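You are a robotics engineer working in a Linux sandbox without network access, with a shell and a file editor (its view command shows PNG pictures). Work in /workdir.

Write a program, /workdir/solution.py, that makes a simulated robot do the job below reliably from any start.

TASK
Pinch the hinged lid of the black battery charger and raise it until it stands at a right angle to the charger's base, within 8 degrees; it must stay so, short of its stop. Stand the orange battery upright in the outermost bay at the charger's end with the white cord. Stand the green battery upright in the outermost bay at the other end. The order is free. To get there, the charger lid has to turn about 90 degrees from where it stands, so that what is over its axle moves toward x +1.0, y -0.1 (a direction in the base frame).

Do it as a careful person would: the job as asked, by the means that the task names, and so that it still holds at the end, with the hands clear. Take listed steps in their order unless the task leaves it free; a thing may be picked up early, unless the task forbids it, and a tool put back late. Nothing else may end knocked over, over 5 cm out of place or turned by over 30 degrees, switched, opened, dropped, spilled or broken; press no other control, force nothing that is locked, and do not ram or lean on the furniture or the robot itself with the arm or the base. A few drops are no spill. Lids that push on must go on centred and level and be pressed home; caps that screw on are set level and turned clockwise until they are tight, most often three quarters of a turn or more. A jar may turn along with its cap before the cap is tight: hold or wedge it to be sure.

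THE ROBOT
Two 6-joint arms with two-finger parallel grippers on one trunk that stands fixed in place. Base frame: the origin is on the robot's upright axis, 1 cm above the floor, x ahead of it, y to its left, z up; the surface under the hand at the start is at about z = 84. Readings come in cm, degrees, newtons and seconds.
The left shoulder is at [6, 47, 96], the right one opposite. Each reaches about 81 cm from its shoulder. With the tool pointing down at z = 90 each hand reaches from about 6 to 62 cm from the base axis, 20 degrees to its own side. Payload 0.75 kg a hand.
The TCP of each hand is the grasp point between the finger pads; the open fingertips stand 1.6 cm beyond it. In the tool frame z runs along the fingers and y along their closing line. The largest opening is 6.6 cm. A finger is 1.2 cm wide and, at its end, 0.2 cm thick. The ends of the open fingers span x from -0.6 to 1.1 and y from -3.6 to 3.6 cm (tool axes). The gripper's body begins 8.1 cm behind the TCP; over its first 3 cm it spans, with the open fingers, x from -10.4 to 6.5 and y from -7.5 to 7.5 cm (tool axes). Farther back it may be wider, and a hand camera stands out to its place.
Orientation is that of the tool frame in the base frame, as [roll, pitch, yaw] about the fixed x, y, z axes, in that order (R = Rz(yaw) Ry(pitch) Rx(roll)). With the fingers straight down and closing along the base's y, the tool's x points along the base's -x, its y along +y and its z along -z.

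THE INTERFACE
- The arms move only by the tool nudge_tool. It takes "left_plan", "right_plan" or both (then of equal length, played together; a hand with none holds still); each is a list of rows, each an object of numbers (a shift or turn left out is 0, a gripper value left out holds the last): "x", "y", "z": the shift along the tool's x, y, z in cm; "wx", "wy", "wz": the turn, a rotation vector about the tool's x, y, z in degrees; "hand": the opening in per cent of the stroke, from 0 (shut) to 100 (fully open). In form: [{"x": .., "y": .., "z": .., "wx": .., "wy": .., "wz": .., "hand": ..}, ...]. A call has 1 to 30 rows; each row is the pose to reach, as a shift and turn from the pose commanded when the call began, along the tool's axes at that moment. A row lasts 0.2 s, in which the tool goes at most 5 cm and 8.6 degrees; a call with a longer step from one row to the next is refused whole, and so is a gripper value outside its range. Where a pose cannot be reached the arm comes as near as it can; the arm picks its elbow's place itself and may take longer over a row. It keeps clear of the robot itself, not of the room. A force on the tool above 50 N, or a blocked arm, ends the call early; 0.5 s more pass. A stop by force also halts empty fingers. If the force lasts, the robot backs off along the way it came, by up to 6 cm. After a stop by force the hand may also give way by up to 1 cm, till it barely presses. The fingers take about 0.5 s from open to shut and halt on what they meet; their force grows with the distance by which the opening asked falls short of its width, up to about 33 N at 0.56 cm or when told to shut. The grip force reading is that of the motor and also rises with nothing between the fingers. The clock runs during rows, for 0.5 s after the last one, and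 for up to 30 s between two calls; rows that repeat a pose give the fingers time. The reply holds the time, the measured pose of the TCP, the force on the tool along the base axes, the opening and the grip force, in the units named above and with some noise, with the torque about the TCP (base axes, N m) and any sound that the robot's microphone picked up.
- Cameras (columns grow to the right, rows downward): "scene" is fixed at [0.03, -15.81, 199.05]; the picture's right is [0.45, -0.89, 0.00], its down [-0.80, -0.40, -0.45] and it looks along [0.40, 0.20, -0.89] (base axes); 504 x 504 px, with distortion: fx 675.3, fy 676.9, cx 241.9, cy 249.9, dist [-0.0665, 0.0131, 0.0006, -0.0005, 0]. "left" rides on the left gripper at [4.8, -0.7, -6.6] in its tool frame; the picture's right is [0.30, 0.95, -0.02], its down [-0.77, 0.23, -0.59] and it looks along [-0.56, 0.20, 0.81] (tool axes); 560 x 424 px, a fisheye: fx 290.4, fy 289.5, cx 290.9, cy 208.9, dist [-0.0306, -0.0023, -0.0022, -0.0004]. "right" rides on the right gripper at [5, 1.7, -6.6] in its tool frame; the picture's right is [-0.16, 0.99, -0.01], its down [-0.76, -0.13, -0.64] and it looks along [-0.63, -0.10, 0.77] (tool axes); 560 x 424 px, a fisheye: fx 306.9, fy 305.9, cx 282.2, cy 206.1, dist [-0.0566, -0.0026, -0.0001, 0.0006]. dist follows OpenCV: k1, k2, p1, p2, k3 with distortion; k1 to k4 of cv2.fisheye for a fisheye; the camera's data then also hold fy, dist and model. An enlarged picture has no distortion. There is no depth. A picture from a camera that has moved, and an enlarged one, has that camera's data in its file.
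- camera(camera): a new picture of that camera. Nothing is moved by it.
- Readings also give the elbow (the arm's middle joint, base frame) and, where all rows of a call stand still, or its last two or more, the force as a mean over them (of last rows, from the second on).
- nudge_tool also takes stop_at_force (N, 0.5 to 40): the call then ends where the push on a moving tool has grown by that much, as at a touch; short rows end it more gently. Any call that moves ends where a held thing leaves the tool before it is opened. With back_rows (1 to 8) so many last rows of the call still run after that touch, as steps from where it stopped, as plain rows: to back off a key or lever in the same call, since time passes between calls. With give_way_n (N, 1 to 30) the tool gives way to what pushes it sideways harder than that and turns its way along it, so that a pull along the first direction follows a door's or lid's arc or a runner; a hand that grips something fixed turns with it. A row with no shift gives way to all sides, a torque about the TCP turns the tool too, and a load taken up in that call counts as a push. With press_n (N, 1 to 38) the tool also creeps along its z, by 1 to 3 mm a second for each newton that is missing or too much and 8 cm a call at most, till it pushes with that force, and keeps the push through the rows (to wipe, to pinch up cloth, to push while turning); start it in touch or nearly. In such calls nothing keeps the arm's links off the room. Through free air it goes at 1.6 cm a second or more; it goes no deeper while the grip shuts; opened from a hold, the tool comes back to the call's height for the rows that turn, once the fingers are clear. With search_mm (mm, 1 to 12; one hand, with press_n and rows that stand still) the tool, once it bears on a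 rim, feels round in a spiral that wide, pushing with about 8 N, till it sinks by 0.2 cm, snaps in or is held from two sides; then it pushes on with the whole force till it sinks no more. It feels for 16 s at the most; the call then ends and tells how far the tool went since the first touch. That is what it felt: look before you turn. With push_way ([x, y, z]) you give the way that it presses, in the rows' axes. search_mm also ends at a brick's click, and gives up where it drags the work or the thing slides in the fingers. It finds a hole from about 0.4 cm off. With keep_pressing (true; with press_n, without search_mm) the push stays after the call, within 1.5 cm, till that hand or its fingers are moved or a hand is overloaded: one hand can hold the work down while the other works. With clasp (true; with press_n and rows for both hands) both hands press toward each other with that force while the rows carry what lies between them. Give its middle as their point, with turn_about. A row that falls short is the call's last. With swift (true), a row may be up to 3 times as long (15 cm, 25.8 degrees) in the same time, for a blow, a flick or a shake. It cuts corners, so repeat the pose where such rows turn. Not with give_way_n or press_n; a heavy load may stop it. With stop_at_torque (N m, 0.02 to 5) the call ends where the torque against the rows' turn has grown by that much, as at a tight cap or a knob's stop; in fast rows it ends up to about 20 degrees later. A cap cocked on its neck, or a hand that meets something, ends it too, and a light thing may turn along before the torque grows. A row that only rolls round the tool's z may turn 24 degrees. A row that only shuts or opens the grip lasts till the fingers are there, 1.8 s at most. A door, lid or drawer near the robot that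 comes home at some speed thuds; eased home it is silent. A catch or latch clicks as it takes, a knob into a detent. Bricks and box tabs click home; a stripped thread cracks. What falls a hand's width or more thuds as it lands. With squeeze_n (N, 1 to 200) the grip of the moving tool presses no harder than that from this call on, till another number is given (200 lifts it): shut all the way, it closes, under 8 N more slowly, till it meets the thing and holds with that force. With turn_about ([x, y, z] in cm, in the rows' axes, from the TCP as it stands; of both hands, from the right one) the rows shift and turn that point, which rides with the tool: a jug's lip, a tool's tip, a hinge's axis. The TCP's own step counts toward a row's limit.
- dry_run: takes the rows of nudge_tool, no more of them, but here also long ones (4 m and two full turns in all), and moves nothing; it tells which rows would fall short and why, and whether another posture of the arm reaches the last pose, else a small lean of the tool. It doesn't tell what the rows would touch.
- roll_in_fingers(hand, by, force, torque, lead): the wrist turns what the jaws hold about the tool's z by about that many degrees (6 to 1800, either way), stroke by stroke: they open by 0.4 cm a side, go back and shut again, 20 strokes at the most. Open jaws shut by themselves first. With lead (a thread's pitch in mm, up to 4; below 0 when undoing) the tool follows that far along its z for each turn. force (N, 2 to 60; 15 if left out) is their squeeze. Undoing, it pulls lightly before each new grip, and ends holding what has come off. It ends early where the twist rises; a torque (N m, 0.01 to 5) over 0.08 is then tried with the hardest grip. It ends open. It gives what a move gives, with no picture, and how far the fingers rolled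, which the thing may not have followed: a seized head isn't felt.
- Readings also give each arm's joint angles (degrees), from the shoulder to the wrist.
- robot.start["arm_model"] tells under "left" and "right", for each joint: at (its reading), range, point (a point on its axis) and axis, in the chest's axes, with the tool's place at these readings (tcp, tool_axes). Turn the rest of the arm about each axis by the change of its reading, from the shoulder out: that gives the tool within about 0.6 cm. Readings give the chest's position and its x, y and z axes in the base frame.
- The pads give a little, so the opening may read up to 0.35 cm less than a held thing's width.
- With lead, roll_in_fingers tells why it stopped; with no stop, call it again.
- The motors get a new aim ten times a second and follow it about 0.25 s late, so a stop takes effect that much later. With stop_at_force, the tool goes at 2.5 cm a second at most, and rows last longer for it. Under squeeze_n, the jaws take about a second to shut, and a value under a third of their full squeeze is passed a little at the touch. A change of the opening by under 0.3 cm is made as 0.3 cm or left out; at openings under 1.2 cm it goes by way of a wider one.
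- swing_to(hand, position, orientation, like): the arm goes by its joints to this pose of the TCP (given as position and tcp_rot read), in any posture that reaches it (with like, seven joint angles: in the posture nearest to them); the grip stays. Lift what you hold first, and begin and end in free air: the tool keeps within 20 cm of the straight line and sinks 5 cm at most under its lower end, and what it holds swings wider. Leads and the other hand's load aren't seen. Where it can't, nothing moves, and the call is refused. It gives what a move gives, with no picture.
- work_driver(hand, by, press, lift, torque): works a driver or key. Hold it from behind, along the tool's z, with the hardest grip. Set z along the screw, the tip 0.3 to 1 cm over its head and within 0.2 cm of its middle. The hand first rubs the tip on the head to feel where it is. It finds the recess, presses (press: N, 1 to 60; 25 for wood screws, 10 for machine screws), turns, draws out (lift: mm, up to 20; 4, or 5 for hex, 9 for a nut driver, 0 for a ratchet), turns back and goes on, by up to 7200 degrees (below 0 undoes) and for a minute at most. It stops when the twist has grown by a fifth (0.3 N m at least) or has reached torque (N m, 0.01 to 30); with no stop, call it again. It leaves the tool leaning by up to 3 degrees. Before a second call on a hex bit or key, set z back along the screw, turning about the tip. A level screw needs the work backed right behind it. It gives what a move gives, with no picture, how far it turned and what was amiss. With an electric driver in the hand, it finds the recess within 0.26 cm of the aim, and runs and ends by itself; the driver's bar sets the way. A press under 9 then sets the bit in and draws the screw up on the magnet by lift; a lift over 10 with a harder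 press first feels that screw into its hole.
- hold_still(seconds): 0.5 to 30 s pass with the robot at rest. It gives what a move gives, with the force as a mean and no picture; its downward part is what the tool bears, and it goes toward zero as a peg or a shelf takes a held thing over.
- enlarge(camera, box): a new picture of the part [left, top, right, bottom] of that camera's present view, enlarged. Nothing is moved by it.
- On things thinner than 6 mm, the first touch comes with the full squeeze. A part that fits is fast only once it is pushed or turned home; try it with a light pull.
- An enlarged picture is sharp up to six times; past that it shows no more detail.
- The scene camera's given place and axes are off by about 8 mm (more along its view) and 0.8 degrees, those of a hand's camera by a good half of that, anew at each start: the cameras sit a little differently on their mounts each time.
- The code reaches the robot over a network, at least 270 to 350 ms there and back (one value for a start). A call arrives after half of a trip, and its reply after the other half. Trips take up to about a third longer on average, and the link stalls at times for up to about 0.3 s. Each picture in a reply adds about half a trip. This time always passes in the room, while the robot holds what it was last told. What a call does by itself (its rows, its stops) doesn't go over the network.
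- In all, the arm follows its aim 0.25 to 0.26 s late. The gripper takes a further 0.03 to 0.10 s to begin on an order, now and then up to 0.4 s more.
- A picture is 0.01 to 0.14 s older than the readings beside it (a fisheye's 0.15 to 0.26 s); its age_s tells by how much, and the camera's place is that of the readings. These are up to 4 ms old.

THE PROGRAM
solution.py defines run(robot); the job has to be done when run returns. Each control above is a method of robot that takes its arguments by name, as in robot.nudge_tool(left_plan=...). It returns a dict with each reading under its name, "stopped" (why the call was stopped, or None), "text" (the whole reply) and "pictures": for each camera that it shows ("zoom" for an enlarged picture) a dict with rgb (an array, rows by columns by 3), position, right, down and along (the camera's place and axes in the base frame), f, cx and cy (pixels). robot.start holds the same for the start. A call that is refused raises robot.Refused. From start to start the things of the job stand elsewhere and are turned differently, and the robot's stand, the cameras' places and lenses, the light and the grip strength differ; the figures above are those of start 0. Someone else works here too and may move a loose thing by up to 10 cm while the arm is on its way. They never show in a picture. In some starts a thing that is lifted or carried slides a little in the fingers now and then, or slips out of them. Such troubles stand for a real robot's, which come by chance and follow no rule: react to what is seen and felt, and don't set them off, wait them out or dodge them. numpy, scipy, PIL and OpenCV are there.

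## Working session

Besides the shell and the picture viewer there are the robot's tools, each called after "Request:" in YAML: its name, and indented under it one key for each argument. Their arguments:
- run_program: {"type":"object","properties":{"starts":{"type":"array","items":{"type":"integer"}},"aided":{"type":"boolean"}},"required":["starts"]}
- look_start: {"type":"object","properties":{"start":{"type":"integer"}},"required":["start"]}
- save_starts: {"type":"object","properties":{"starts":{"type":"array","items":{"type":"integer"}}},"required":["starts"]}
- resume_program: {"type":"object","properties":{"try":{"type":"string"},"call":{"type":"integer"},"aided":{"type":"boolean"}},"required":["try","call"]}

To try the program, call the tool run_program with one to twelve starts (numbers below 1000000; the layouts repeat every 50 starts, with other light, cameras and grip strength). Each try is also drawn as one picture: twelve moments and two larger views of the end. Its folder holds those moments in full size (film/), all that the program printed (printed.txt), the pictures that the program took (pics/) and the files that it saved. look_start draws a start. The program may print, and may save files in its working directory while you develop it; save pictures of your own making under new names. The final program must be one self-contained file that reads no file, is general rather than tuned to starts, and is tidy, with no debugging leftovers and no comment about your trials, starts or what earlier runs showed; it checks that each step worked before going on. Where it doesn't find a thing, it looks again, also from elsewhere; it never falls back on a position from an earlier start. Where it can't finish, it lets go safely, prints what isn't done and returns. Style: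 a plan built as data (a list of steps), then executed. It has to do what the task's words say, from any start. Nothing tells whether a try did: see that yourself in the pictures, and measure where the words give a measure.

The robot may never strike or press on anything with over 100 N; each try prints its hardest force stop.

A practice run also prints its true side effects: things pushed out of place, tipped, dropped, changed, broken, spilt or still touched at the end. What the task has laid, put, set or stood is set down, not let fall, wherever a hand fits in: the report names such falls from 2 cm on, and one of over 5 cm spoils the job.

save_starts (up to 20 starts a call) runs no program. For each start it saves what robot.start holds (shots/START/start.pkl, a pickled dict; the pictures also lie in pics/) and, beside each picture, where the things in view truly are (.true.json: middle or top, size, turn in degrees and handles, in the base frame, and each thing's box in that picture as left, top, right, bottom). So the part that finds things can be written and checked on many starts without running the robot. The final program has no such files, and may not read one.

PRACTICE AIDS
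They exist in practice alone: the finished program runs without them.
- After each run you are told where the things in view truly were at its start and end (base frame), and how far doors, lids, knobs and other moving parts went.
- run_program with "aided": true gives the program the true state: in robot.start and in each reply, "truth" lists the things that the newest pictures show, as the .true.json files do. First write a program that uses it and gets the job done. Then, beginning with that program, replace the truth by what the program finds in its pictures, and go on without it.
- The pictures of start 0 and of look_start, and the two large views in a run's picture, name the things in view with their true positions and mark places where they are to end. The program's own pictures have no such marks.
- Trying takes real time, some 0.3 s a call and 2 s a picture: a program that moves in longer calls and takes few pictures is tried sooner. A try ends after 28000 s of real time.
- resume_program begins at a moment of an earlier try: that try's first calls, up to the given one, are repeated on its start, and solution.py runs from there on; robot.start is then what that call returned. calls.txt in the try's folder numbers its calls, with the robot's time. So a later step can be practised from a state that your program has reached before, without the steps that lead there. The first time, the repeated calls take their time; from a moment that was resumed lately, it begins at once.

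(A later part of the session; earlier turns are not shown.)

View /workdir/pics/m0.png

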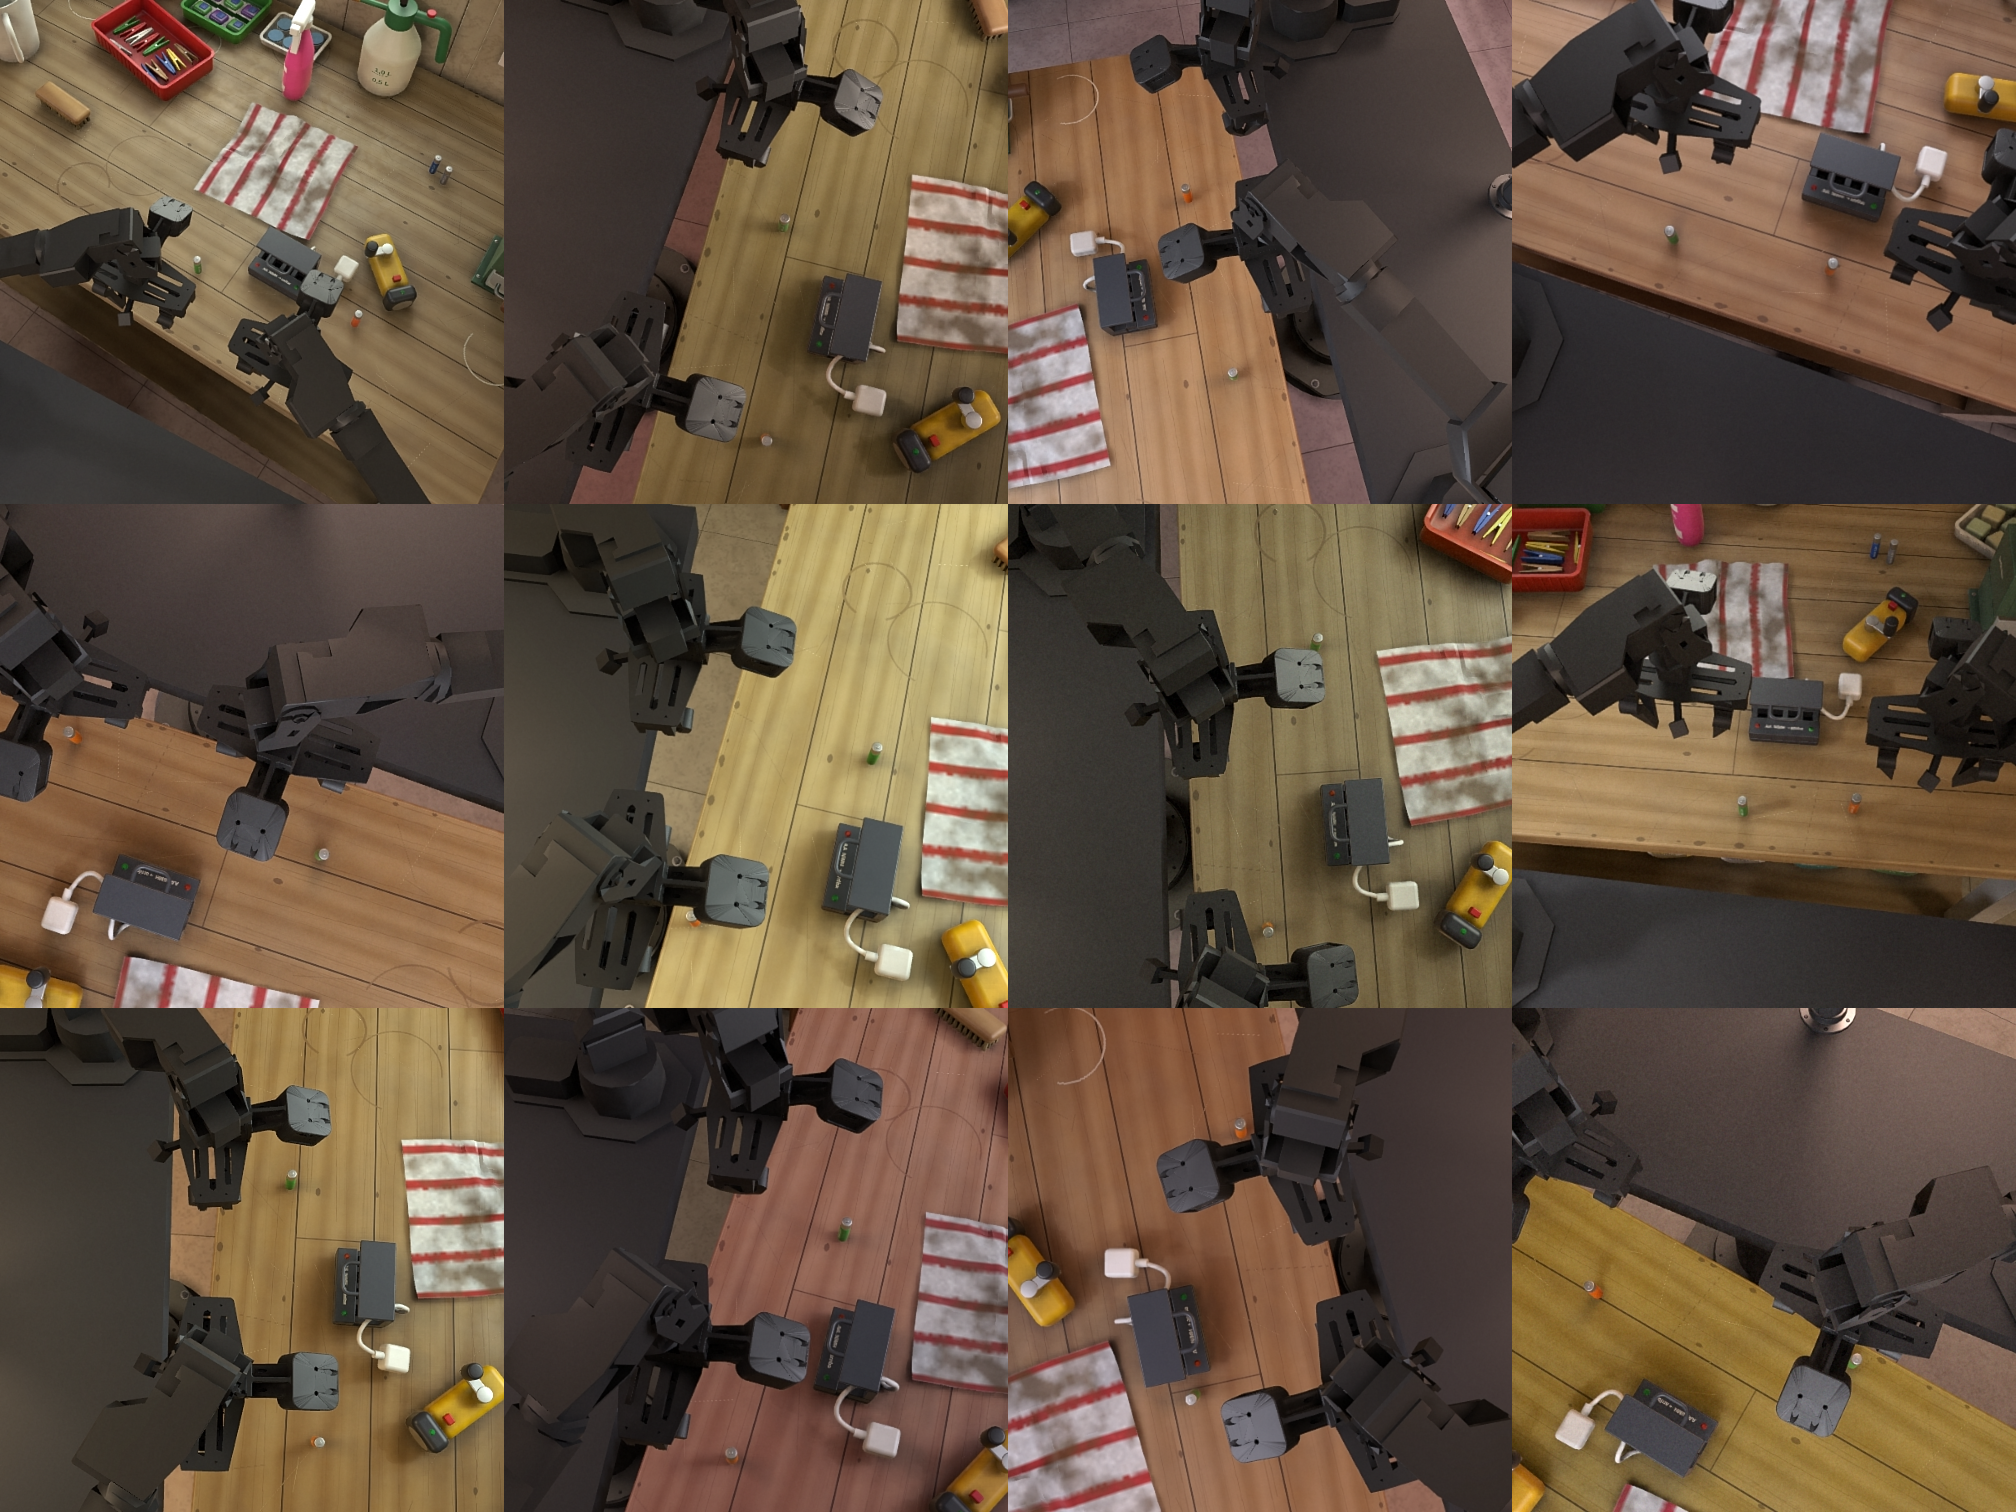

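```bash
cd /workdir && mkdir -p dev && cat > dev/base.py <<'E'
import numpy as np, cv2, pickle
from scipy.spatial.transform import Rotation as Rot
np.set_printoptions(precision=2, suppress=True, linewidth=160)

def rot(rpy): return Rot.from_euler('xyz', rpy, degrees=True).as_matrix()
def rpy(R): return Rot.from_matrix(R).as_euler('xyz', degrees=True)
def turn(axis, deg): 
    a=np.asarray(axis,float); return Rot.from_rotvec(a/np.linalg.norm(a)*np.radians(deg)).as_matrix()
DOWN=np.diag([-1.,1,-1])
def project(pic, P):
    P=np.atleast_2d(np.asarray(P,float))-pic['position']
    x,y,z=P@pic['right'],P@pic['down'],P@pic['along']
    m=pic.get('model'); d=pic.get('dist')
    if m=='fisheye':
        r=np.hypot(x,y)+1e-12; t=np.arctan2(r,z); t2=t*t
        td=t*(1+t2*(d[0]+t2*(d[1]+t2*(d[2]+t2*d[3]))))
        u,v=x/r*td,y/r*td
    else:
        u,v=x/z,y/z
        if m=='radial':
            r2=u*u+v*v; k=1+r2*(d[0]+r2*(d[1]+r2*d[4]))
            u,v=u*k+2*d[2]*u*v+d[3]*(r2+2*u*u), v*k+d[2]*(r2+2*v*v)+2*d[3]*u*v
    return np.stack([pic['cx']+pic['f']*u, pic['cy']+pic.get('fy',pic['f'])*v],1)
def pose(r,h): return np.array(r[h+'_position']), rot(r[h+'_tcp_rot'])
class Arm:
    def __init__(s,robot,h):
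        s.robot,s.h=robot,h; s.r=robot.start; s.p,s.R=pose(s.r,h)
    def rows(s,poses,hand=None):
        out=[]
        for p,R in poses:
            d=s.R.T@(p-s.p); w=np.degrees(Rot.from_matrix(s.R.T@R).as_rotvec())
            row=dict(zip(['x','y','z','wx','wy','wz'],map(float,[*d,*w])))
            if hand is not None: row['hand']=hand
            out.append(row)
        return out
    def line(s,p,R,step=3.,ang=7.):
        w=Rot.from_matrix(s.R.T@R).as_rotvec()
        n=int(max(1,np.ceil(np.linalg.norm(p-s.p)/step),np.ceil(np.degrees(np.linalg.norm(w))/ang)))
        return [(s.p+(p-s.p)*k/n, s.R@Rot.from_rotvec(w*k/n).as_matrix()) for k in range(1,n+1)]
    def play(s,poses,hand=None,**kw):
        for i in range(0,len(poses),30):
            part=poses[i:i+30]
            s.r=s.robot.nudge_tool(**{s.h+'_plan':s.rows(part,hand)},**kw)
            s.p,s.R=part[-1]
            if s.r['stopped']: print('STOPPED',s.r['text']); break
        return s.r
    def go(s,p,R=None,hand=None,step=3.,rest=0,**kw):
        p=np.asarray(p,float); R=s.R if R is None else R
        ps=s.line(p,R,step); ps+=[ps[-1]]*rest
        s.play(ps,hand,**kw); s.show(); return s.r
    def show(s):
        p,R=pose(s.r,s.h)
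        print(s.h,'t',s.r['t'],'cmd',s.p,'err',p-s.p,'rot err',np.degrees(Rot.from_matrix(R@s.R.T).as_rotvec()),'F',s.r[s.h+'_wrist_force'],'gap',s.r[s.h+'_finger_gap'],'q',s.r[s.h+'_joint angles'])
def things(r):
    t=r['truth']
    return t['things'] if isinstance(t,dict) else t
E
cat > dev/e1.py <<'E'
def run(robot):
    print(robot.start['truth'])
    T=things(robot.start)
    ch=[t for t in T if t['name']=='battery charger'][0]
    c=np.array(ch['centre'])
    L,R=Arm(robot,'left'),Arm(robot,'right')
    r=L.go([22,32,112],DOWN); print(r['text']); print(r.keys(), r['pictures'].keys())
    R.go([22,-32,112],DOWN)
    r=robot.camera(camera='scene'); print(r['text'])
    pic=r['pictures']['scene']
    u,v=project(pic,c)[0]
    r=robot.enlarge(camera='scene',box=[int(u-70),int(v-70),int(u+70),int(v+70)]); print(r['text'])
    print({k:(v if k!='rgb' else v.shape) for k,v in r['pictures']['zoom'].items()})
    for d,tilt in [((-8,0,14),0),((-3,0,9),0),((-10,0,8),30),((-12,0,4),50)]:
        R.go(c+d,turn([0,1,0],-tilt)@DOWN)
        r=robot.camera(camera='right')
        pic=r['pictures']['right']; u,v=project(pic,c)[0]
        print({k:(v if k!='rgb' else v.shape) for k,v in pic.items()})
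        r=robot.enlarge(camera='right',box=[int(max(0,u-110)),int(max(0,v-110)),int(min(560,u+110)),int(min(424,v+110))])
        print({k:(v if k!='rgb' else v.shape) for k,v in r['pictures']['zoom'].items()})
    robot.camera(camera='scene')
    L.go(c+[-2,16,6],turn([0,0,1],-90)@turn([0,1,0],-40)@DOWN)
    robot.camera(camera='left')
    robot.camera(camera='scene')
E
cat dev/base.py dev/e1.py > solution.py
```

```text
(no output)
```

Request:
run_program:
  starts: [1]
  aided: true

```text
start 1: the program ran to its end; ended at 22 s after 20 calls; force stops 0; side effects: none; picture: runs/003_start1/film.png
truly, at the start (base frame, cm): charger lid middle [48.1, 4.4, 92.0], turned to -0.0 degrees (shut 0.0, open 100.0); rechargeable battery middle [35.3, 15.2, 87.3], turned 2.0 degrees; first charger bay top [46.9, 7.9, 86.0], turned -86.0 degrees; rechargeable battery middle [42.0, -14.4, 87.3], turned 69.0 degrees; fourth charger bay top [47.4, 0.7, 86.0], turned -86.0 degrees; battery charger middle [47.2, 4.3, 88.2], turned -86.0 degrees; battery charger cord middle [50.6, -0.1, 88.1]; battery charger plug middle [53.7, -5.3, 87.0], turned -86.0 degrees; torch switch middle [62.9, -7.7, 89.6], slid to 0.0 (shut 0.0, open 0.8); linen napkin middle [66.2, 18.7, 84.9], its own corners [[51.6, 29.3, 84.9], [55.7, 4.0, 84.9], [80.8, 8.3, 84.9], [76.6, 33.1, 84.9]], 98% lying open; torch crank middle [65.4, -2.3, 91.3], turned to 0.0 degrees (shut 0.0, open 360.0); dynamo torch middle [64.9, -5.7, 87.3], turned -135.0 degrees
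truly, at the end (base frame, cm): charger lid middle [48.1, 4.4, 92.0], turned to -0.0 degrees (shut 0.0, open 100.0); rechargeable battery middle [35.3, 15.2, 87.3], turned 2.0 degrees; first charger bay top [46.9, 7.9, 86.0], turned -86.0 degrees; rechargeable battery middle [42.0, -14.4, 87.3], turned 69.0 degrees; fourth charger bay top [47.4, 0.7, 86.0], turned -86.0 degrees; third charger contact middle [47.3, 3.1, 91.3], slid to -0.0 (shut 0.0, open 0.4); battery charger middle [47.2, 4.3, 88.2], turned -86.0 degrees; fourth charger contact middle [47.4, 0.7, 91.3], slid to -0.0 (shut 0.0, open 0.4); battery charger cord middle [50.6, -0.1, 88.1]; linen napkin middle [66.2, 18.7, 84.9], its own corners [[51.6, 29.3, 84.9], [55.7, 4.0, 84.9], [80.8, 8.3, 84.9], [76.6, 33.1, 84.9]], 98% lying open; battery charger plug middle [53.7, -5.3, 87.0], turned -86.0 degrees; torch crank middle [65.4, -2.3, 91.3], turned to 0.0 degrees (shut 0.0, open 360.0); torch switch middle [62.9, -7.7, 89.6], slid to 0.0 (shut 0.0, open 0.8); dynamo torch middle [64.9, -5.7, 87.3], turned -135.0 degrees; scrubbing brush middle [55.2, 61.1, 86.7], turned -58.0 degrees
truly, parts that move: charger lid turns from 0 (shut) to 100 (open) degrees: -0 at the start, -0 to -0 on the way, -0 at the end; torch switch slides from 0 (shut) to 8 (open) mm: 0 at the start, 0 to 0 on the way, 0 at the end; torch crank turns from 0 (shut) to 360 (open) degrees: 0 at the start, 0 to 0 on the way, 0 at the end; soap flaker crank turns from 0 (shut) to 360 (open) degrees: 0 at the start, 0 to 0 on the way, 0 at the end; fourth charger contact slides from 0 (shut) to 4 (open) mm: -0 at the start, -0 to -0 on the way, -0 at the end; third charger contact slides from 0 (shut) to 4 (open) mm: -0 at the start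, -0 to -0 on the way, -0 at the end; second charger contact slides from 0 (shut) to 4 (open) mm: -0 at the start, -0 to -0 on the way, -0 at the end; stain spray trigger turns from 0 (shut) to 18 (open) degrees: -0 at the start, -0 to -0 on the way, -0 at the end
tion': array([ 31.45,  -1.07, 110.98]), 'right': array([ 0.26,  0.97, -0.03]), 'down': array([ 0.77, -0.19,  0.61]), 'along': array([ 0.58, -0.18, -0.8 ]), 'f': 512.0, 'cx': 6.6, 'cy': 363.7, 'age_s': 0.236, 'rgb': (560, 560, 3)}
right t 10.6 cmd [44.2  4.3 97.2] err [-5.78 -6.94  4.3 ] rot err [-0.   0.1  0. ] F [-4.3, -3.7, 1.8] gap 6.6 q [53.8, 53.0, 0.0, 13.0, 0.1, 114.0, 53.8]
{'position': array([ 33.85,  -1.11, 108.21]), 'right': array([ 0.26,  0.97, -0.03]), 'down': array([ 0.77, -0.19,  0.6 ]), 'along': array([ 0.58, -0.18, -0.8 ]), 'f': 300.0, 'cx': 276.6, 'cy': 205.8, 'fy': 299.0, 'dist': array([-0.07,  0.  , -0.  , -0.  ]), 'model': 'fisheye', 'age_s': 0.215, 'rgb': (424, 560, 3)}
{'position': array([ 33.89,  -1.08, 108.2 ]), 'right': array([ 0.26,  0.97, -0.03]), 'down': array([ 0.77, -0.19,  0.61]), 'along': array([ 0.58, -0.18, -0.8 ]), 'f': 480.2, 'cx': -8.8, 'cy': 379.4, 'age_s': 0.208, 'rgb': (560, 560, 3)}
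right t 13.4 cmd [37.2  4.3 96.2] err [-5.47 -6.76  2.71] rot err [-1.05  0.9  -0.19] F [7.3, 20.3, 1.8] gap 6.6 q [70.3, 24.8, 0.0, 73.7, -28.8, 74.1, 76.4]
{'position': array([ 24.4 ,  -0.94, 102.46]), 'right': array([0.24, 0.97, 0.08]), 'down': array([ 0.38, -0.17,  0.91]), 'along': array([ 0.89, -0.19, -0.4 ]), 'f': 300.0, 'cx': 276.6, 'cy': 205.8, 'fy': 299.0, 'dist': array([-0.07,  0.  , -0.  , -0.  ]), 'model': 'fisheye', 'age_s': 0.214, 'rgb': (424, 560, 3)}
{'position': array([ 24.4 ,  -0.93, 102.46]), 'right': array([0.24, 0.97, 0.08]), 'down': array([ 0.38, -0.17,  0.91]), 'along': array([ 0.89, -0.19, -0.4 ]), 'f': 471.5, 'cx': 8.2, 'cy': 445.9, 'age_s': 0.207, 'rgb': (560, 560, 3)}
right t 15.8 cmd [35.2  4.3 92.2] err [-5.45 -6.92  4.09] rot err [ 0.2   0.4  -0.67] F [1.3, 7.4, 2.7] gap 6.6 q [79.1, 24.2, 0.0, 88.8, -53.9, 67.7, 102.0]
{'position': array([21.73, -1.04, 97.14]), 'right': array([0.2 , 0.96, 0.18]), 'down': array([ 0.03, -0.19,  0.98]), 'along': array([ 0.98, -0.19, -0.07]), 'f': 300.0, 'cx': 276.6, 'cy': 205.8, 'fy': 299.0, 'dist': array([-0.07,  0.  , -0.  , -0.  ]), 'model': 'fisheye', 'age_s': 0.229, 'rgb': (424, 560, 3)}
{'position': array([21.73, -1.04, 97.14]), 'right': array([0.2 , 0.96, 0.18]), 'down': array([ 0.03, -0.19,  0.98]), 'along': array([ 0.98, -0.19, -0.07]), 'f': 430.6, 'cx': 24.4, 'cy': 537.4, 'age_s': 0.232, 'rgb': (560, 560, 3)}
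left t 20.8 cmd [45.2 20.3 94.2] err [-0.24  0.03  0.21] rot err [-0.    0.15  0.17] F [-14.4, 4.3, -1.2] gap 6.6 q [19.5, 17.0, 0.0, 99.2, 45.6, 58.0, -93.5]
```

```bash
cd /workdir && ls runs/003_start1 runs/003_start1/*/ && cat runs/003_start1/calls.txt && cut -c1-400 runs/003_start1/printed.txt | head -70
```

```text
runs/003_start1:
calls.txt
film
film.png
pics
printed.txt
solution.py

runs/003_start1/film/:
00_0s.png
01_4s.png
02_4s.png
03_11s.png
04_11s.png
05_16s.png
06_16s.png
07_17s.png
08_17s.png
09_22s.png
10_22s.png
11_22s.png

runs/003_start1/pics/:
000_left.json
000_left.png
000_right.json
000_right.png
000_scene.json
000_scene.png
003_scene.json
003_scene.png
004_zoom.json
004_zoom.png
006_right.json
006_right.png
007_zoom.json
007_zoom.png
010_right.json
010_right.png
011_zoom.json
011_zoom.png
013_right.json
013_right.png
014_zoom.json
014_zoom.png
017_right.json
017_right.png
018_zoom.json
018_zoom.png
019_scene.json
019_scene.png
021_left.json
021_left.png
022_scene.json
022_scene.png
1 1.9 s nudge_tool
2 4.1 s nudge_tool
3 4.4 s camera
4 5.0 s enlarge
5 8.4 s nudge_tool
6 8.8 s camera
7 9.2 s enlarge
8 10.6 s nudge_tool
9 10.9 s camera
10 11.4 s enlarge
11 13.4 s nudge_tool
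12 13.7 s camera
13 14.2 s enlarge
14 15.8 s nudge_tool
15 16.1 s camera
16 16.5 s enlarge
17 17.0 s camera
18 20.8 s nudge_tool
19 21.1 s camera
20 21.6 s camera
[{'name': 'charger lid', 'centre': [48.1, 4.4, 92.0], 'handles': [[43.8, 4.1, 92.0]], 'moves': 'turns', 'axis': [-0.07, 1.0, 0.0], 'pivot': [50.9, 4.6, 92.0], 'now': -0.0, 'shut_open': [0.0, 100.0]}, {'name': 'rechargeable battery', 'centre': [35.3, 15.2, 87.3], 'size': [1.4, 1.4, 5.0], 'yaw': 2.0, 'tilt': 0, 'foot_top_z': [84.8, 89.9]}, {'name': 'first charger bay', 'top': [46.9, 7.9, 86.0], 'siz
left t 1.9 cmd [ 22.  32. 112.] err [ 0.3  -0.28 -0.05] rot err [-0.2  0.  -0.1] F [6.8, -8.4, 6.6] gap 6.6 q [43.1, -24.6, 0.0, 102.7, 0.1, 101.8, 42.9]
t: 1.9
left_position: [22.3, 31.72, 111.95]
left_tcp_rot: [-179.8, 0.0, 179.9]
left_wrist_force: [6.8, -8.4, 6.6]
left_ft_torque: [-0.22, -0.31, 0.03]
left_finger_gap: 6.6
left_gripper_force: 0.1
left_joint angles: [43.1, -24.6, 0.0, 102.7, 0.1, 101.8, 42.9]
left_elbow: [0.79, 51.81, 125.8]
right_position: [26.49, -12.09, 109.67]
right_tcp_rot: [-179.6, -0.2, -180.0]
right_wrist_force: [1.4, 5.5, 3.3]
right_ft_torque: [-0.21, 0.06, 0.01]
right_finger_gap: 6.6
right_gripper_force: 0.1
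right_joint angles: [59.7, 10.0, 0.0, 70.1, -0.1, 100.4, 59.6]
right_elbow: [11.6, -37.4, 124.52]
left joints allow a turn about the tool's z of: [210.0, -130.0]
chest position: [0.0, 0.02, 95.99]
chest axes: [[1.0, 0.0, 0.0], [0.0, 1.0, 0.0], [0.0, 0.0, 1.0]]
dict_keys(['stopped', 'text', 't', 'left_position', 'left_tcp_rot', 'left_wrist_force', 'left_ft_torque', 'left_finger_gap', 'left_gripper_force', 'left_joint angles', 'left_elbow', 'right_position', 'right_tcp_rot', 'right_wrist_force', 'right_ft_torque', 'right_finger_gap', 'right_gripper_force', 'right_joint angles', 'right_elbow', "left joints allow a turn about the tool's z of", 'chest positi
right t 4.1 cmd [ 22. -32. 112.] err [ 0.22  0.33 -0.01] rot err [-0.   0.1  0.2] F [7.2, 7.9, 6.5] gap 6.6 q [43.3, -24.5, 0.0, 102.6, 0.1, 102.0, 43.1]
taken
3.59 times; it has an f, cx and cy of its own
{'position': array([ 38.4 , -11.01, 173.11]), 'right': array([0.95, 0.31, 0.  ]), 'down': array([ 0.3 , -0.93, -0.23]), 'along': array([-0.07,  0.22, -0.97]), 'f': 2226.1, 'cx': -88.2, 'cy': 38.5, 'age_s': 0.064, 'rgb': (504, 504, 3)}
right t 8.4 cmd [ 39.2   4.3 102.2] err [-3.13 -6.87  2.09] rot err [ 0.2 -0.1  0. ] F [-5.5, -9.0, -1.4] gap 6.6 q [55.9, 49.2, 0.0, 14.9, 0.1, 115.7, 55.9]
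{'position': array([ 31.45,  -1.07, 110.98]), 'right': array([ 0.26,  0.97, -0.03]), 'down': array([ 0.77, -0.19,  0.61]), 'along': array([ 0.58, -0.18, -0.8 ]), 'f': 300.0, 'cx': 276.6, 'cy': 205.8, 'fy': 299.0, 'dist': array([-0.07,  0.  , -0.  , -0.  ]), 'model': 'fisheye', 'age_s': 0.233, 'rgb': (424, 560, 3)}
{'position': array([ 31.45,  -1.07, 110.98]), 'right': array([ 0.26,  0.97, -0.03]), 'down': array([ 0.77, -0.19,  0.61]), 'along': array([ 0.58, -0.18, -0.8 ]), 'f': 512.0, 'cx': 6.6, 'cy': 363.7, 'age_s': 0.236, 'rgb': (560, 560, 3)}
right t 10.6 cmd [44.2  4.3 97.2] err [-5.78 -6.94  4.3 ] rot err [-0.   0.1  0. ] F [-4.3, -3.7, 1.8] gap 6.6 q [53.8, 53.0, 0.0, 13.0, 0.1, 114.0, 53.8]
{'position': array([ 33.85,  -1.11, 108.21]), 'right': array([ 0.26,  0.97, -0.03]), 'down': array([ 0.77, -0.19,  0.6 ]), 'along': array([ 0.58, -0.18, -0.8 ]), 'f': 300.0, 'cx': 276.6, 'cy': 205.8, 'fy': 299.0, 'dist': array([-0.07,  0.  , -0.  , -0.  ]), 'model': 'fisheye', 'age_s': 0.215, 'rgb': (424, 560, 3)}
{'position': array([ 33.89,  -1.08, 108.2 ]), 'right': array([ 0.26,  0.97, -0.03]), 'down': array([ 0.77, -0.19,  0.61]), 'along': array([ 0.58, -0.18, -0.8 ]), 'f': 480.2, 'cx': -8.8, 'cy': 379.4, 'age_s': 0.208, 'rgb': (560, 560, 3)}
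right t 13.4 cmd [37.2  4.3 96.2] err [-5.47 -6.76  2.71] rot err [-1.05  0.9  -0.19] F [7.3, 20.3, 1.8] gap 6.6 q [70.3, 24.8, 0.0, 73.7, -28.8, 74.1, 76.4]
{'position': array([ 24.4 ,  -0.94, 102.46]), 'right': array([0.24, 0.97, 0.08]), 'down': array([ 0.38, -0.17,  0.91]), 'along': array([ 0.89, -0.19, -0.4 ]), 'f': 300.0, 'cx': 276.6, 'cy': 205.8, 'fy': 299.0, 'dist': array([-0.07,  0.  , -0.  , -0.  ]), 'model': 'fisheye', 'age_s': 0.214, 'rgb': (424, 560, 3)}
{'position': array([ 24.4 ,  -0.93, 102.46]), 'right': array([0.24, 0.97, 0.08]), 'down': array([ 0.38, -0.17,  0.91]), 'along': array([ 0.89, -0.19, -0.4 ]), 'f': 471.5, 'cx': 8.2, 'cy': 445.9, 'age_s': 0.207, 'rgb': (560, 560, 3)}
right t 15.8 cmd [35.2  4.3 92.2] err [-5.45 -6.92  4.09] rot err [ 0.2   0.4  -0.67] F [1.3, 7.4, 2.7] gap 6.6 q [79.1, 24.2, 0.0, 88.8, -53.9, 67.7, 102.0]
{'position': array([21.73, -1.04, 97.14]), 'right': array([0.2 , 0.96, 0.18]), 'down': array([ 0.03, -0.19,  0.98]), 'along': array([ 0.98, -0.19, -0.07]), 'f': 300.0, 'cx': 276.6, 'cy': 205.8, 'fy': 299.0, 'dist': array([-0.07,  0.  , -0.  , -0.  ]), 'model': 'fisheye', 'age_s': 0.229, 'rgb': (424, 560, 3)}
{'position': array([21.73, -1.04, 97.14]), 'right': array([0.2 , 0.96, 0.18]), 'down': array([ 0.03, -0.19,  0.98]), 'along': array([ 0.98, -0.19, -0.07]), 'f': 430.6, 'cx': 24.4, 'cy': 537.4, 'age_s': 0.232, 'rgb': (560, 560, 3)}
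left t 20.8 cmd [45.2 20.3 94.2] err [-0.24  0.03  0.21] rot err [-0.    0.15  0.17] F [-14.4, 4.3, -1.2] gap 6.6 q [19.5, 17.0, 0.0, 99.2, 45.6, 58.0, -93.5]
```

View /workdir/runs/003_start1/film.png

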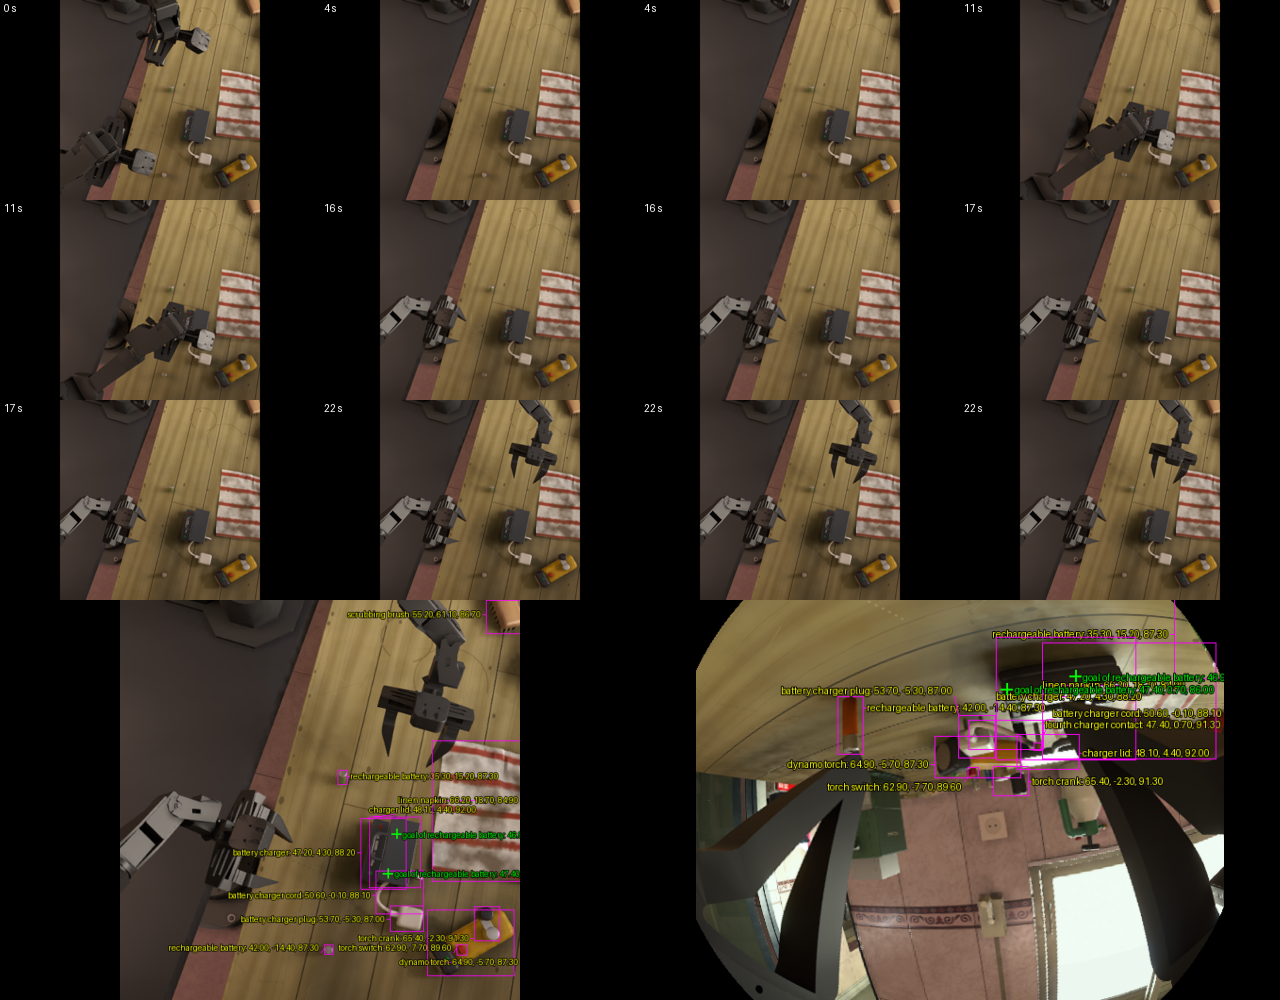

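```bash
cd /workdir && cat > dev/mont.py <<'E'
import sys
from PIL import Image
def mont(files,out,cols=3,flip=False,scale=1):
    ims=[Image.open(f).convert('RGB') for f in files]
    ims=[i.rotate(180) if flip and 'scene' not in f else i for i,f in zip(ims,files)]
    if scale!=1: ims=[i.resize((int(i.width*scale),int(i.height*scale)),Image.LANCZOS) for i in ims]
    w=max(i.width for i in ims);h=max(i.height for i in ims)
    rows=(len(ims)+cols-1)//cols
    m=Image.new('RGB',(w*cols,h*rows))
    for k,i in enumerate(ims): m.paste(i,((k%cols)*w,(k//cols)*h))
    m.save(out)
if __name__=='__main__':
    mont(sys.argv[4:],sys.argv[1],int(sys.argv[2]),sys.argv[3]=='1')
E
cd runs/003_start1/pics && python3 ../../../dev/mont.py /workdir/pics/a.png 3 1 004_zoom.png 007_zoom.png 011_zoom.png 014_zoom.png 018_zoom.png 021_left.png
```

```text
(no output)
```

View /workdir/pics/a.png

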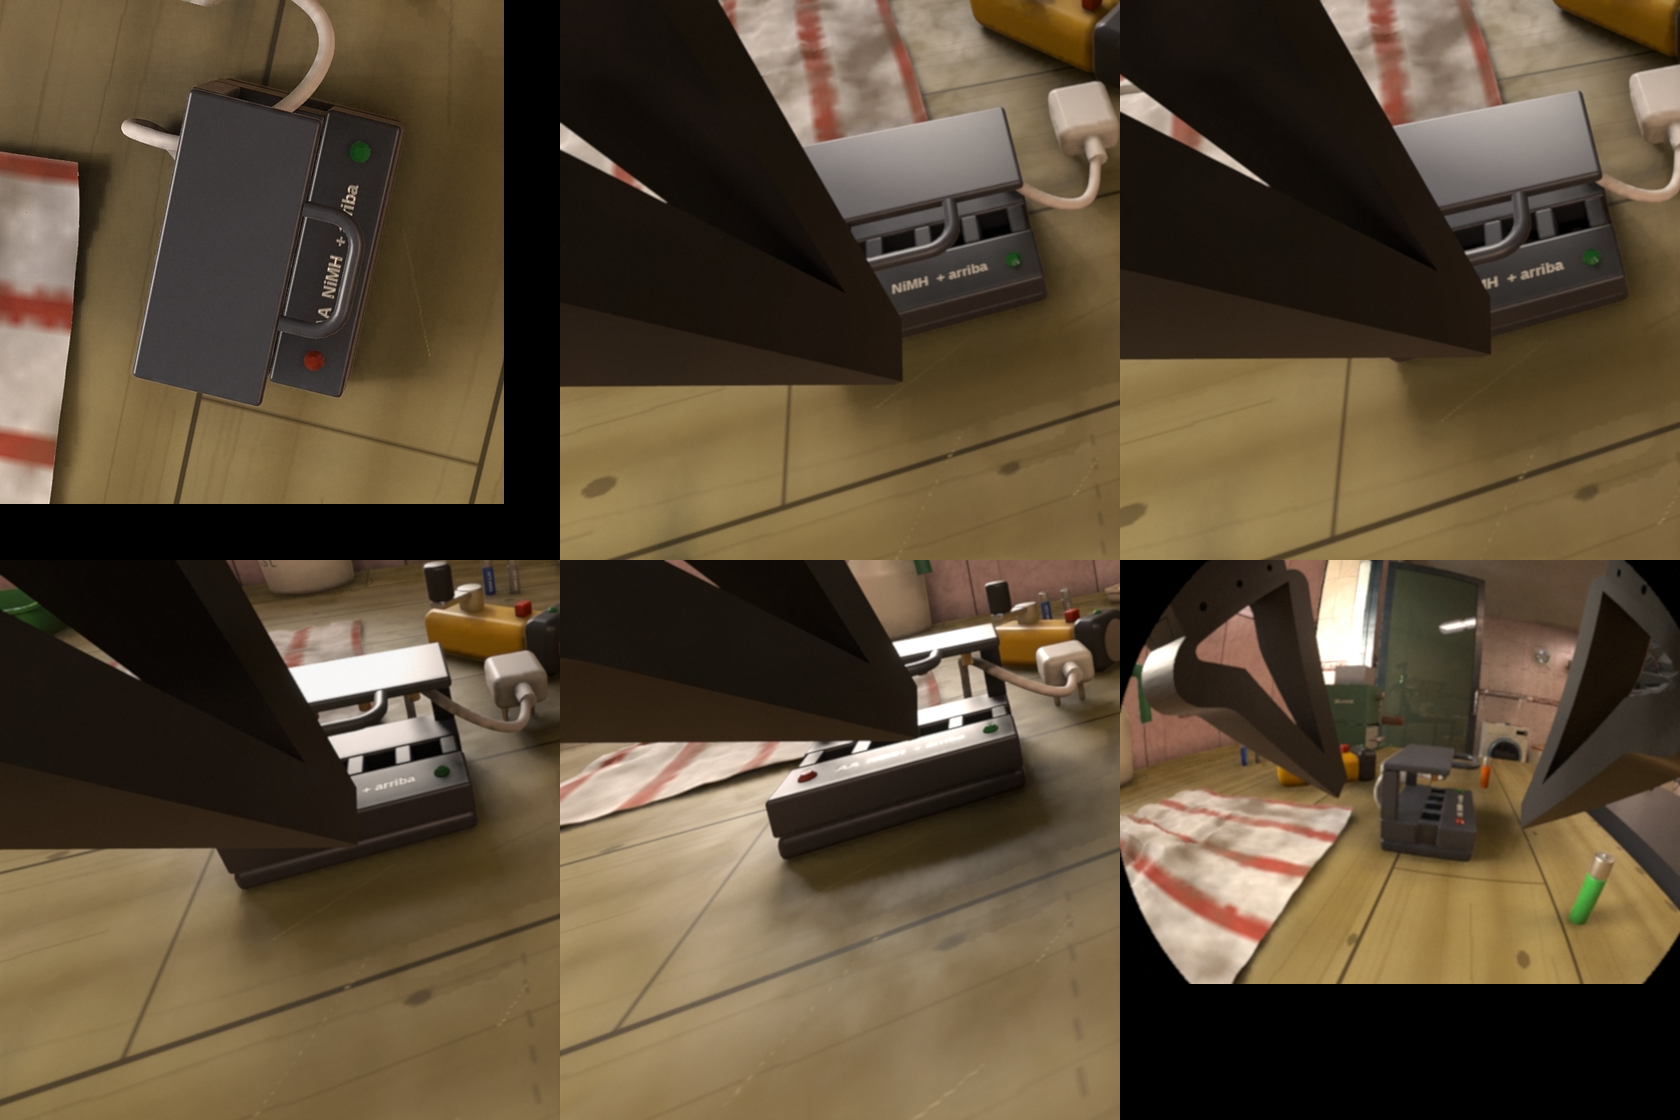

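```bash
cd /workdir && cat > dev/camvar.py <<'E'
import pickle,sys
sys.path.insert(0,'dev')
from base import *
for s in range(0,40,2):
    d=pickle.load(open(f'shots/{s}/start.pkl','rb'))
    o=f'{s} '
    for h in ['left','right']:
        p,R=pose(d,h); c=d['pictures'][h]
        o+=f"{p.round(0)} {(R.T@(c['position']-p)).round(1)} {R.T@c['along']} {(R.T@c['right'])[[0,2]]} {c['f']:.0f} | "
    print(o)
E
python3 dev/camvar.py; python3 dev/mont.py pics/a.png 3 1 shots/{2,3,4}/pics/000_left.png shots/{5,6,9}/pics/000_right.png
```

```text
0 [ 27.  11. 112.] [ 4.8 -0.6 -6.6] [-0.56  0.2   0.81] [ 0.3  -0.02] 290 | [ 27. -11. 112.] [ 5.   1.6 -6.6] [-0.63 -0.1   0.77] [-0.16 -0.01] 307 | 
2 [ 27.  11. 109.] [ 5.1 -0.7 -6.7] [-0.62  0.19  0.76] [0.31 0.02] 290 | [ 27. -11. 109.] [ 5.7  0.9 -6.8] [-0.51 -0.13  0.85] [-0.27 -0.01] 305 | 
4 [ 26.  13. 109.] [ 4.4 -1.5 -6.7] [-0.52  0.15  0.84] [0.34 0.05] 302 | [ 28.  -8. 109.] [ 4.8  1.2 -6.6] [-0.59 -0.22  0.78] [-0.3   0.04] 305 | 
6 [ 26.  13. 110.] [ 4.7 -0.7 -6.8] [-0.55  0.11  0.83] [0.27 0.05] 275 | [ 26. -12. 110.] [ 5.   1.8 -6.9] [-0.63 -0.22  0.75] [-0.23  0.09] 299 | 
8 [ 27.  11. 110.] [ 5.1 -0.6 -6.7] [-0.57  0.11  0.81] [ 0.16 -0.02] 282 | [ 26. -13. 110.] [ 5.4  1.2 -6.8] [-0.5  -0.16  0.85] [-0.35 -0.03] 282 | 
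10 [ 27.  10. 110.] [ 5.2 -1.9 -7.1] [-0.52  0.1   0.85] [ 0.18 -0.01] 304 | [ 27.  -9. 110.] [ 5.2  1.1 -6.7] [-0.56 -0.21  0.8 ] [-0.3   0.03] 321 | 
12 [ 26.  12. 109.] [ 5.4 -1.8 -6.9] [-0.62  0.17  0.77] [0.32 0.05] 304 | [ 27. -10. 109.] [ 4.6  1.6 -6.8] [-0.62 -0.2   0.76] [-0.29  0.01] 306 | 
14 [ 27.  12. 111.] [ 4.5 -1.5 -6.5] [-0.59  0.13  0.79] [0.26 0.04] 300 | [ 28.  -8. 113.] [ 5.   1.  -6.9] [-0.65 -0.11  0.75] [-0.26 -0.09] 277 | 
16 [ 29.  20. 114.] [ 5.3 -0.7 -6.8] [-0.64  0.17  0.75] [0.29 0.03] 304 | [ 28.  -6. 111.] [ 4.7  1.8 -7. ] [-0.53 -0.07  0.85] [-0.25 -0.07] 301 | 
18 [ 27.  23. 115.] [ 5.6 -1.1 -7. ] [-0.52  0.14  0.85] [0.28 0.01] 298 | [ 29.  -5. 110.] [ 4.5  1.6 -6.8] [-0.58 -0.2   0.79] [-0.26  0.05] 301 | 
20 [ 30.  19. 111.] [ 5.3 -1.8 -6.8] [-0.58  0.15  0.8 ] [0.24 0.  ] 315 | [ 27. -10. 114.] [ 5.1  0.9 -6.9] [-0.61 -0.11  0.79] [-0.16  0.02] 294 | 
22 [ 31.  18. 109.] [ 4.6 -1.2 -6.7] [-0.55  0.15  0.82] [ 0.24 -0.01] 293 | [ 28.  -9. 109.] [ 4.6  1.6 -7. ] [-0.61 -0.2   0.77] [-0.24  0.07] 288 | 
24 [ 31.  18. 110.] [ 4.8 -1.6 -6.7] [-0.63  0.12  0.77] [ 0.15 -0.03] 288 | [ 28.  -9. 110.] [ 4.8  1.4 -6.7] [-0.62 -0.14  0.77] [-0.23 -0.01] 284 | 
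26 [ 28.   9. 110.] [ 5.  -1.4 -7. ] [-0.59  0.22  0.77] [0.36 0.01] 312 | [ 26. -13. 110.] [ 5.2  1.8 -6.9] [-0.63 -0.16  0.76] [-0.25  0.  ] 300 | 
28 [ 31.  17. 110.] [ 4.5 -1.5 -6.6] [-0.62  0.18  0.76] [ 0.21 -0.07] 300 | [ 28.  -6. 110.] [ 5.3  1.4 -6.8] [-0.5  -0.2   0.84] [-0.22  0.1 ] 313 | 
30 [ 40.  35. 111.] [ 4.6 -1.1 -6.9] [-0.63  0.12  0.77] [0.27 0.07] 290 | [ 29.  -4. 110.] [ 4.9  1.7 -7. ] [-0.61 -0.19  0.77] [-0.35 -0.04] 306 | 
32 [ 31.  18. 111.] [ 4.7 -1.7 -7.1] [-0.63  0.12  0.76] [0.19 0.  ] 298 | [ 28.  -6. 111.] [ 5.5  1.5 -7. ] [-0.59 -0.23  0.77] [-0.33  0.03] 303 | 
34 [ 35.  23. 109.] [ 4.8 -1.6 -7.1] [-0.65  0.14  0.75] [ 0.21 -0.  ] 296 | [ 28.  -7. 109.] [ 4.8  1.7 -6.7] [-0.54 -0.17  0.82] [-0.19  0.08] 292 | 
36 [ 31.  17. 112.] [ 4.8 -0.7 -6.9] [-0.6   0.14  0.78] [0.32 0.08] 300 | [ 28.  -8. 110.] [ 4.6  1.7 -6.7] [-0.51 -0.18  0.84] [-0.32  0.01] 276 | 
38 [ 34.  24. 110.] [ 4.4 -1.6 -6.5] [-0.6   0.1   0.79] [0.23 0.05] 292 | [ 27. -10. 109.] [ 5.1  1.8 -6.8] [-0.55 -0.17  0.82] [-0.22  0.05] 275 | 
```

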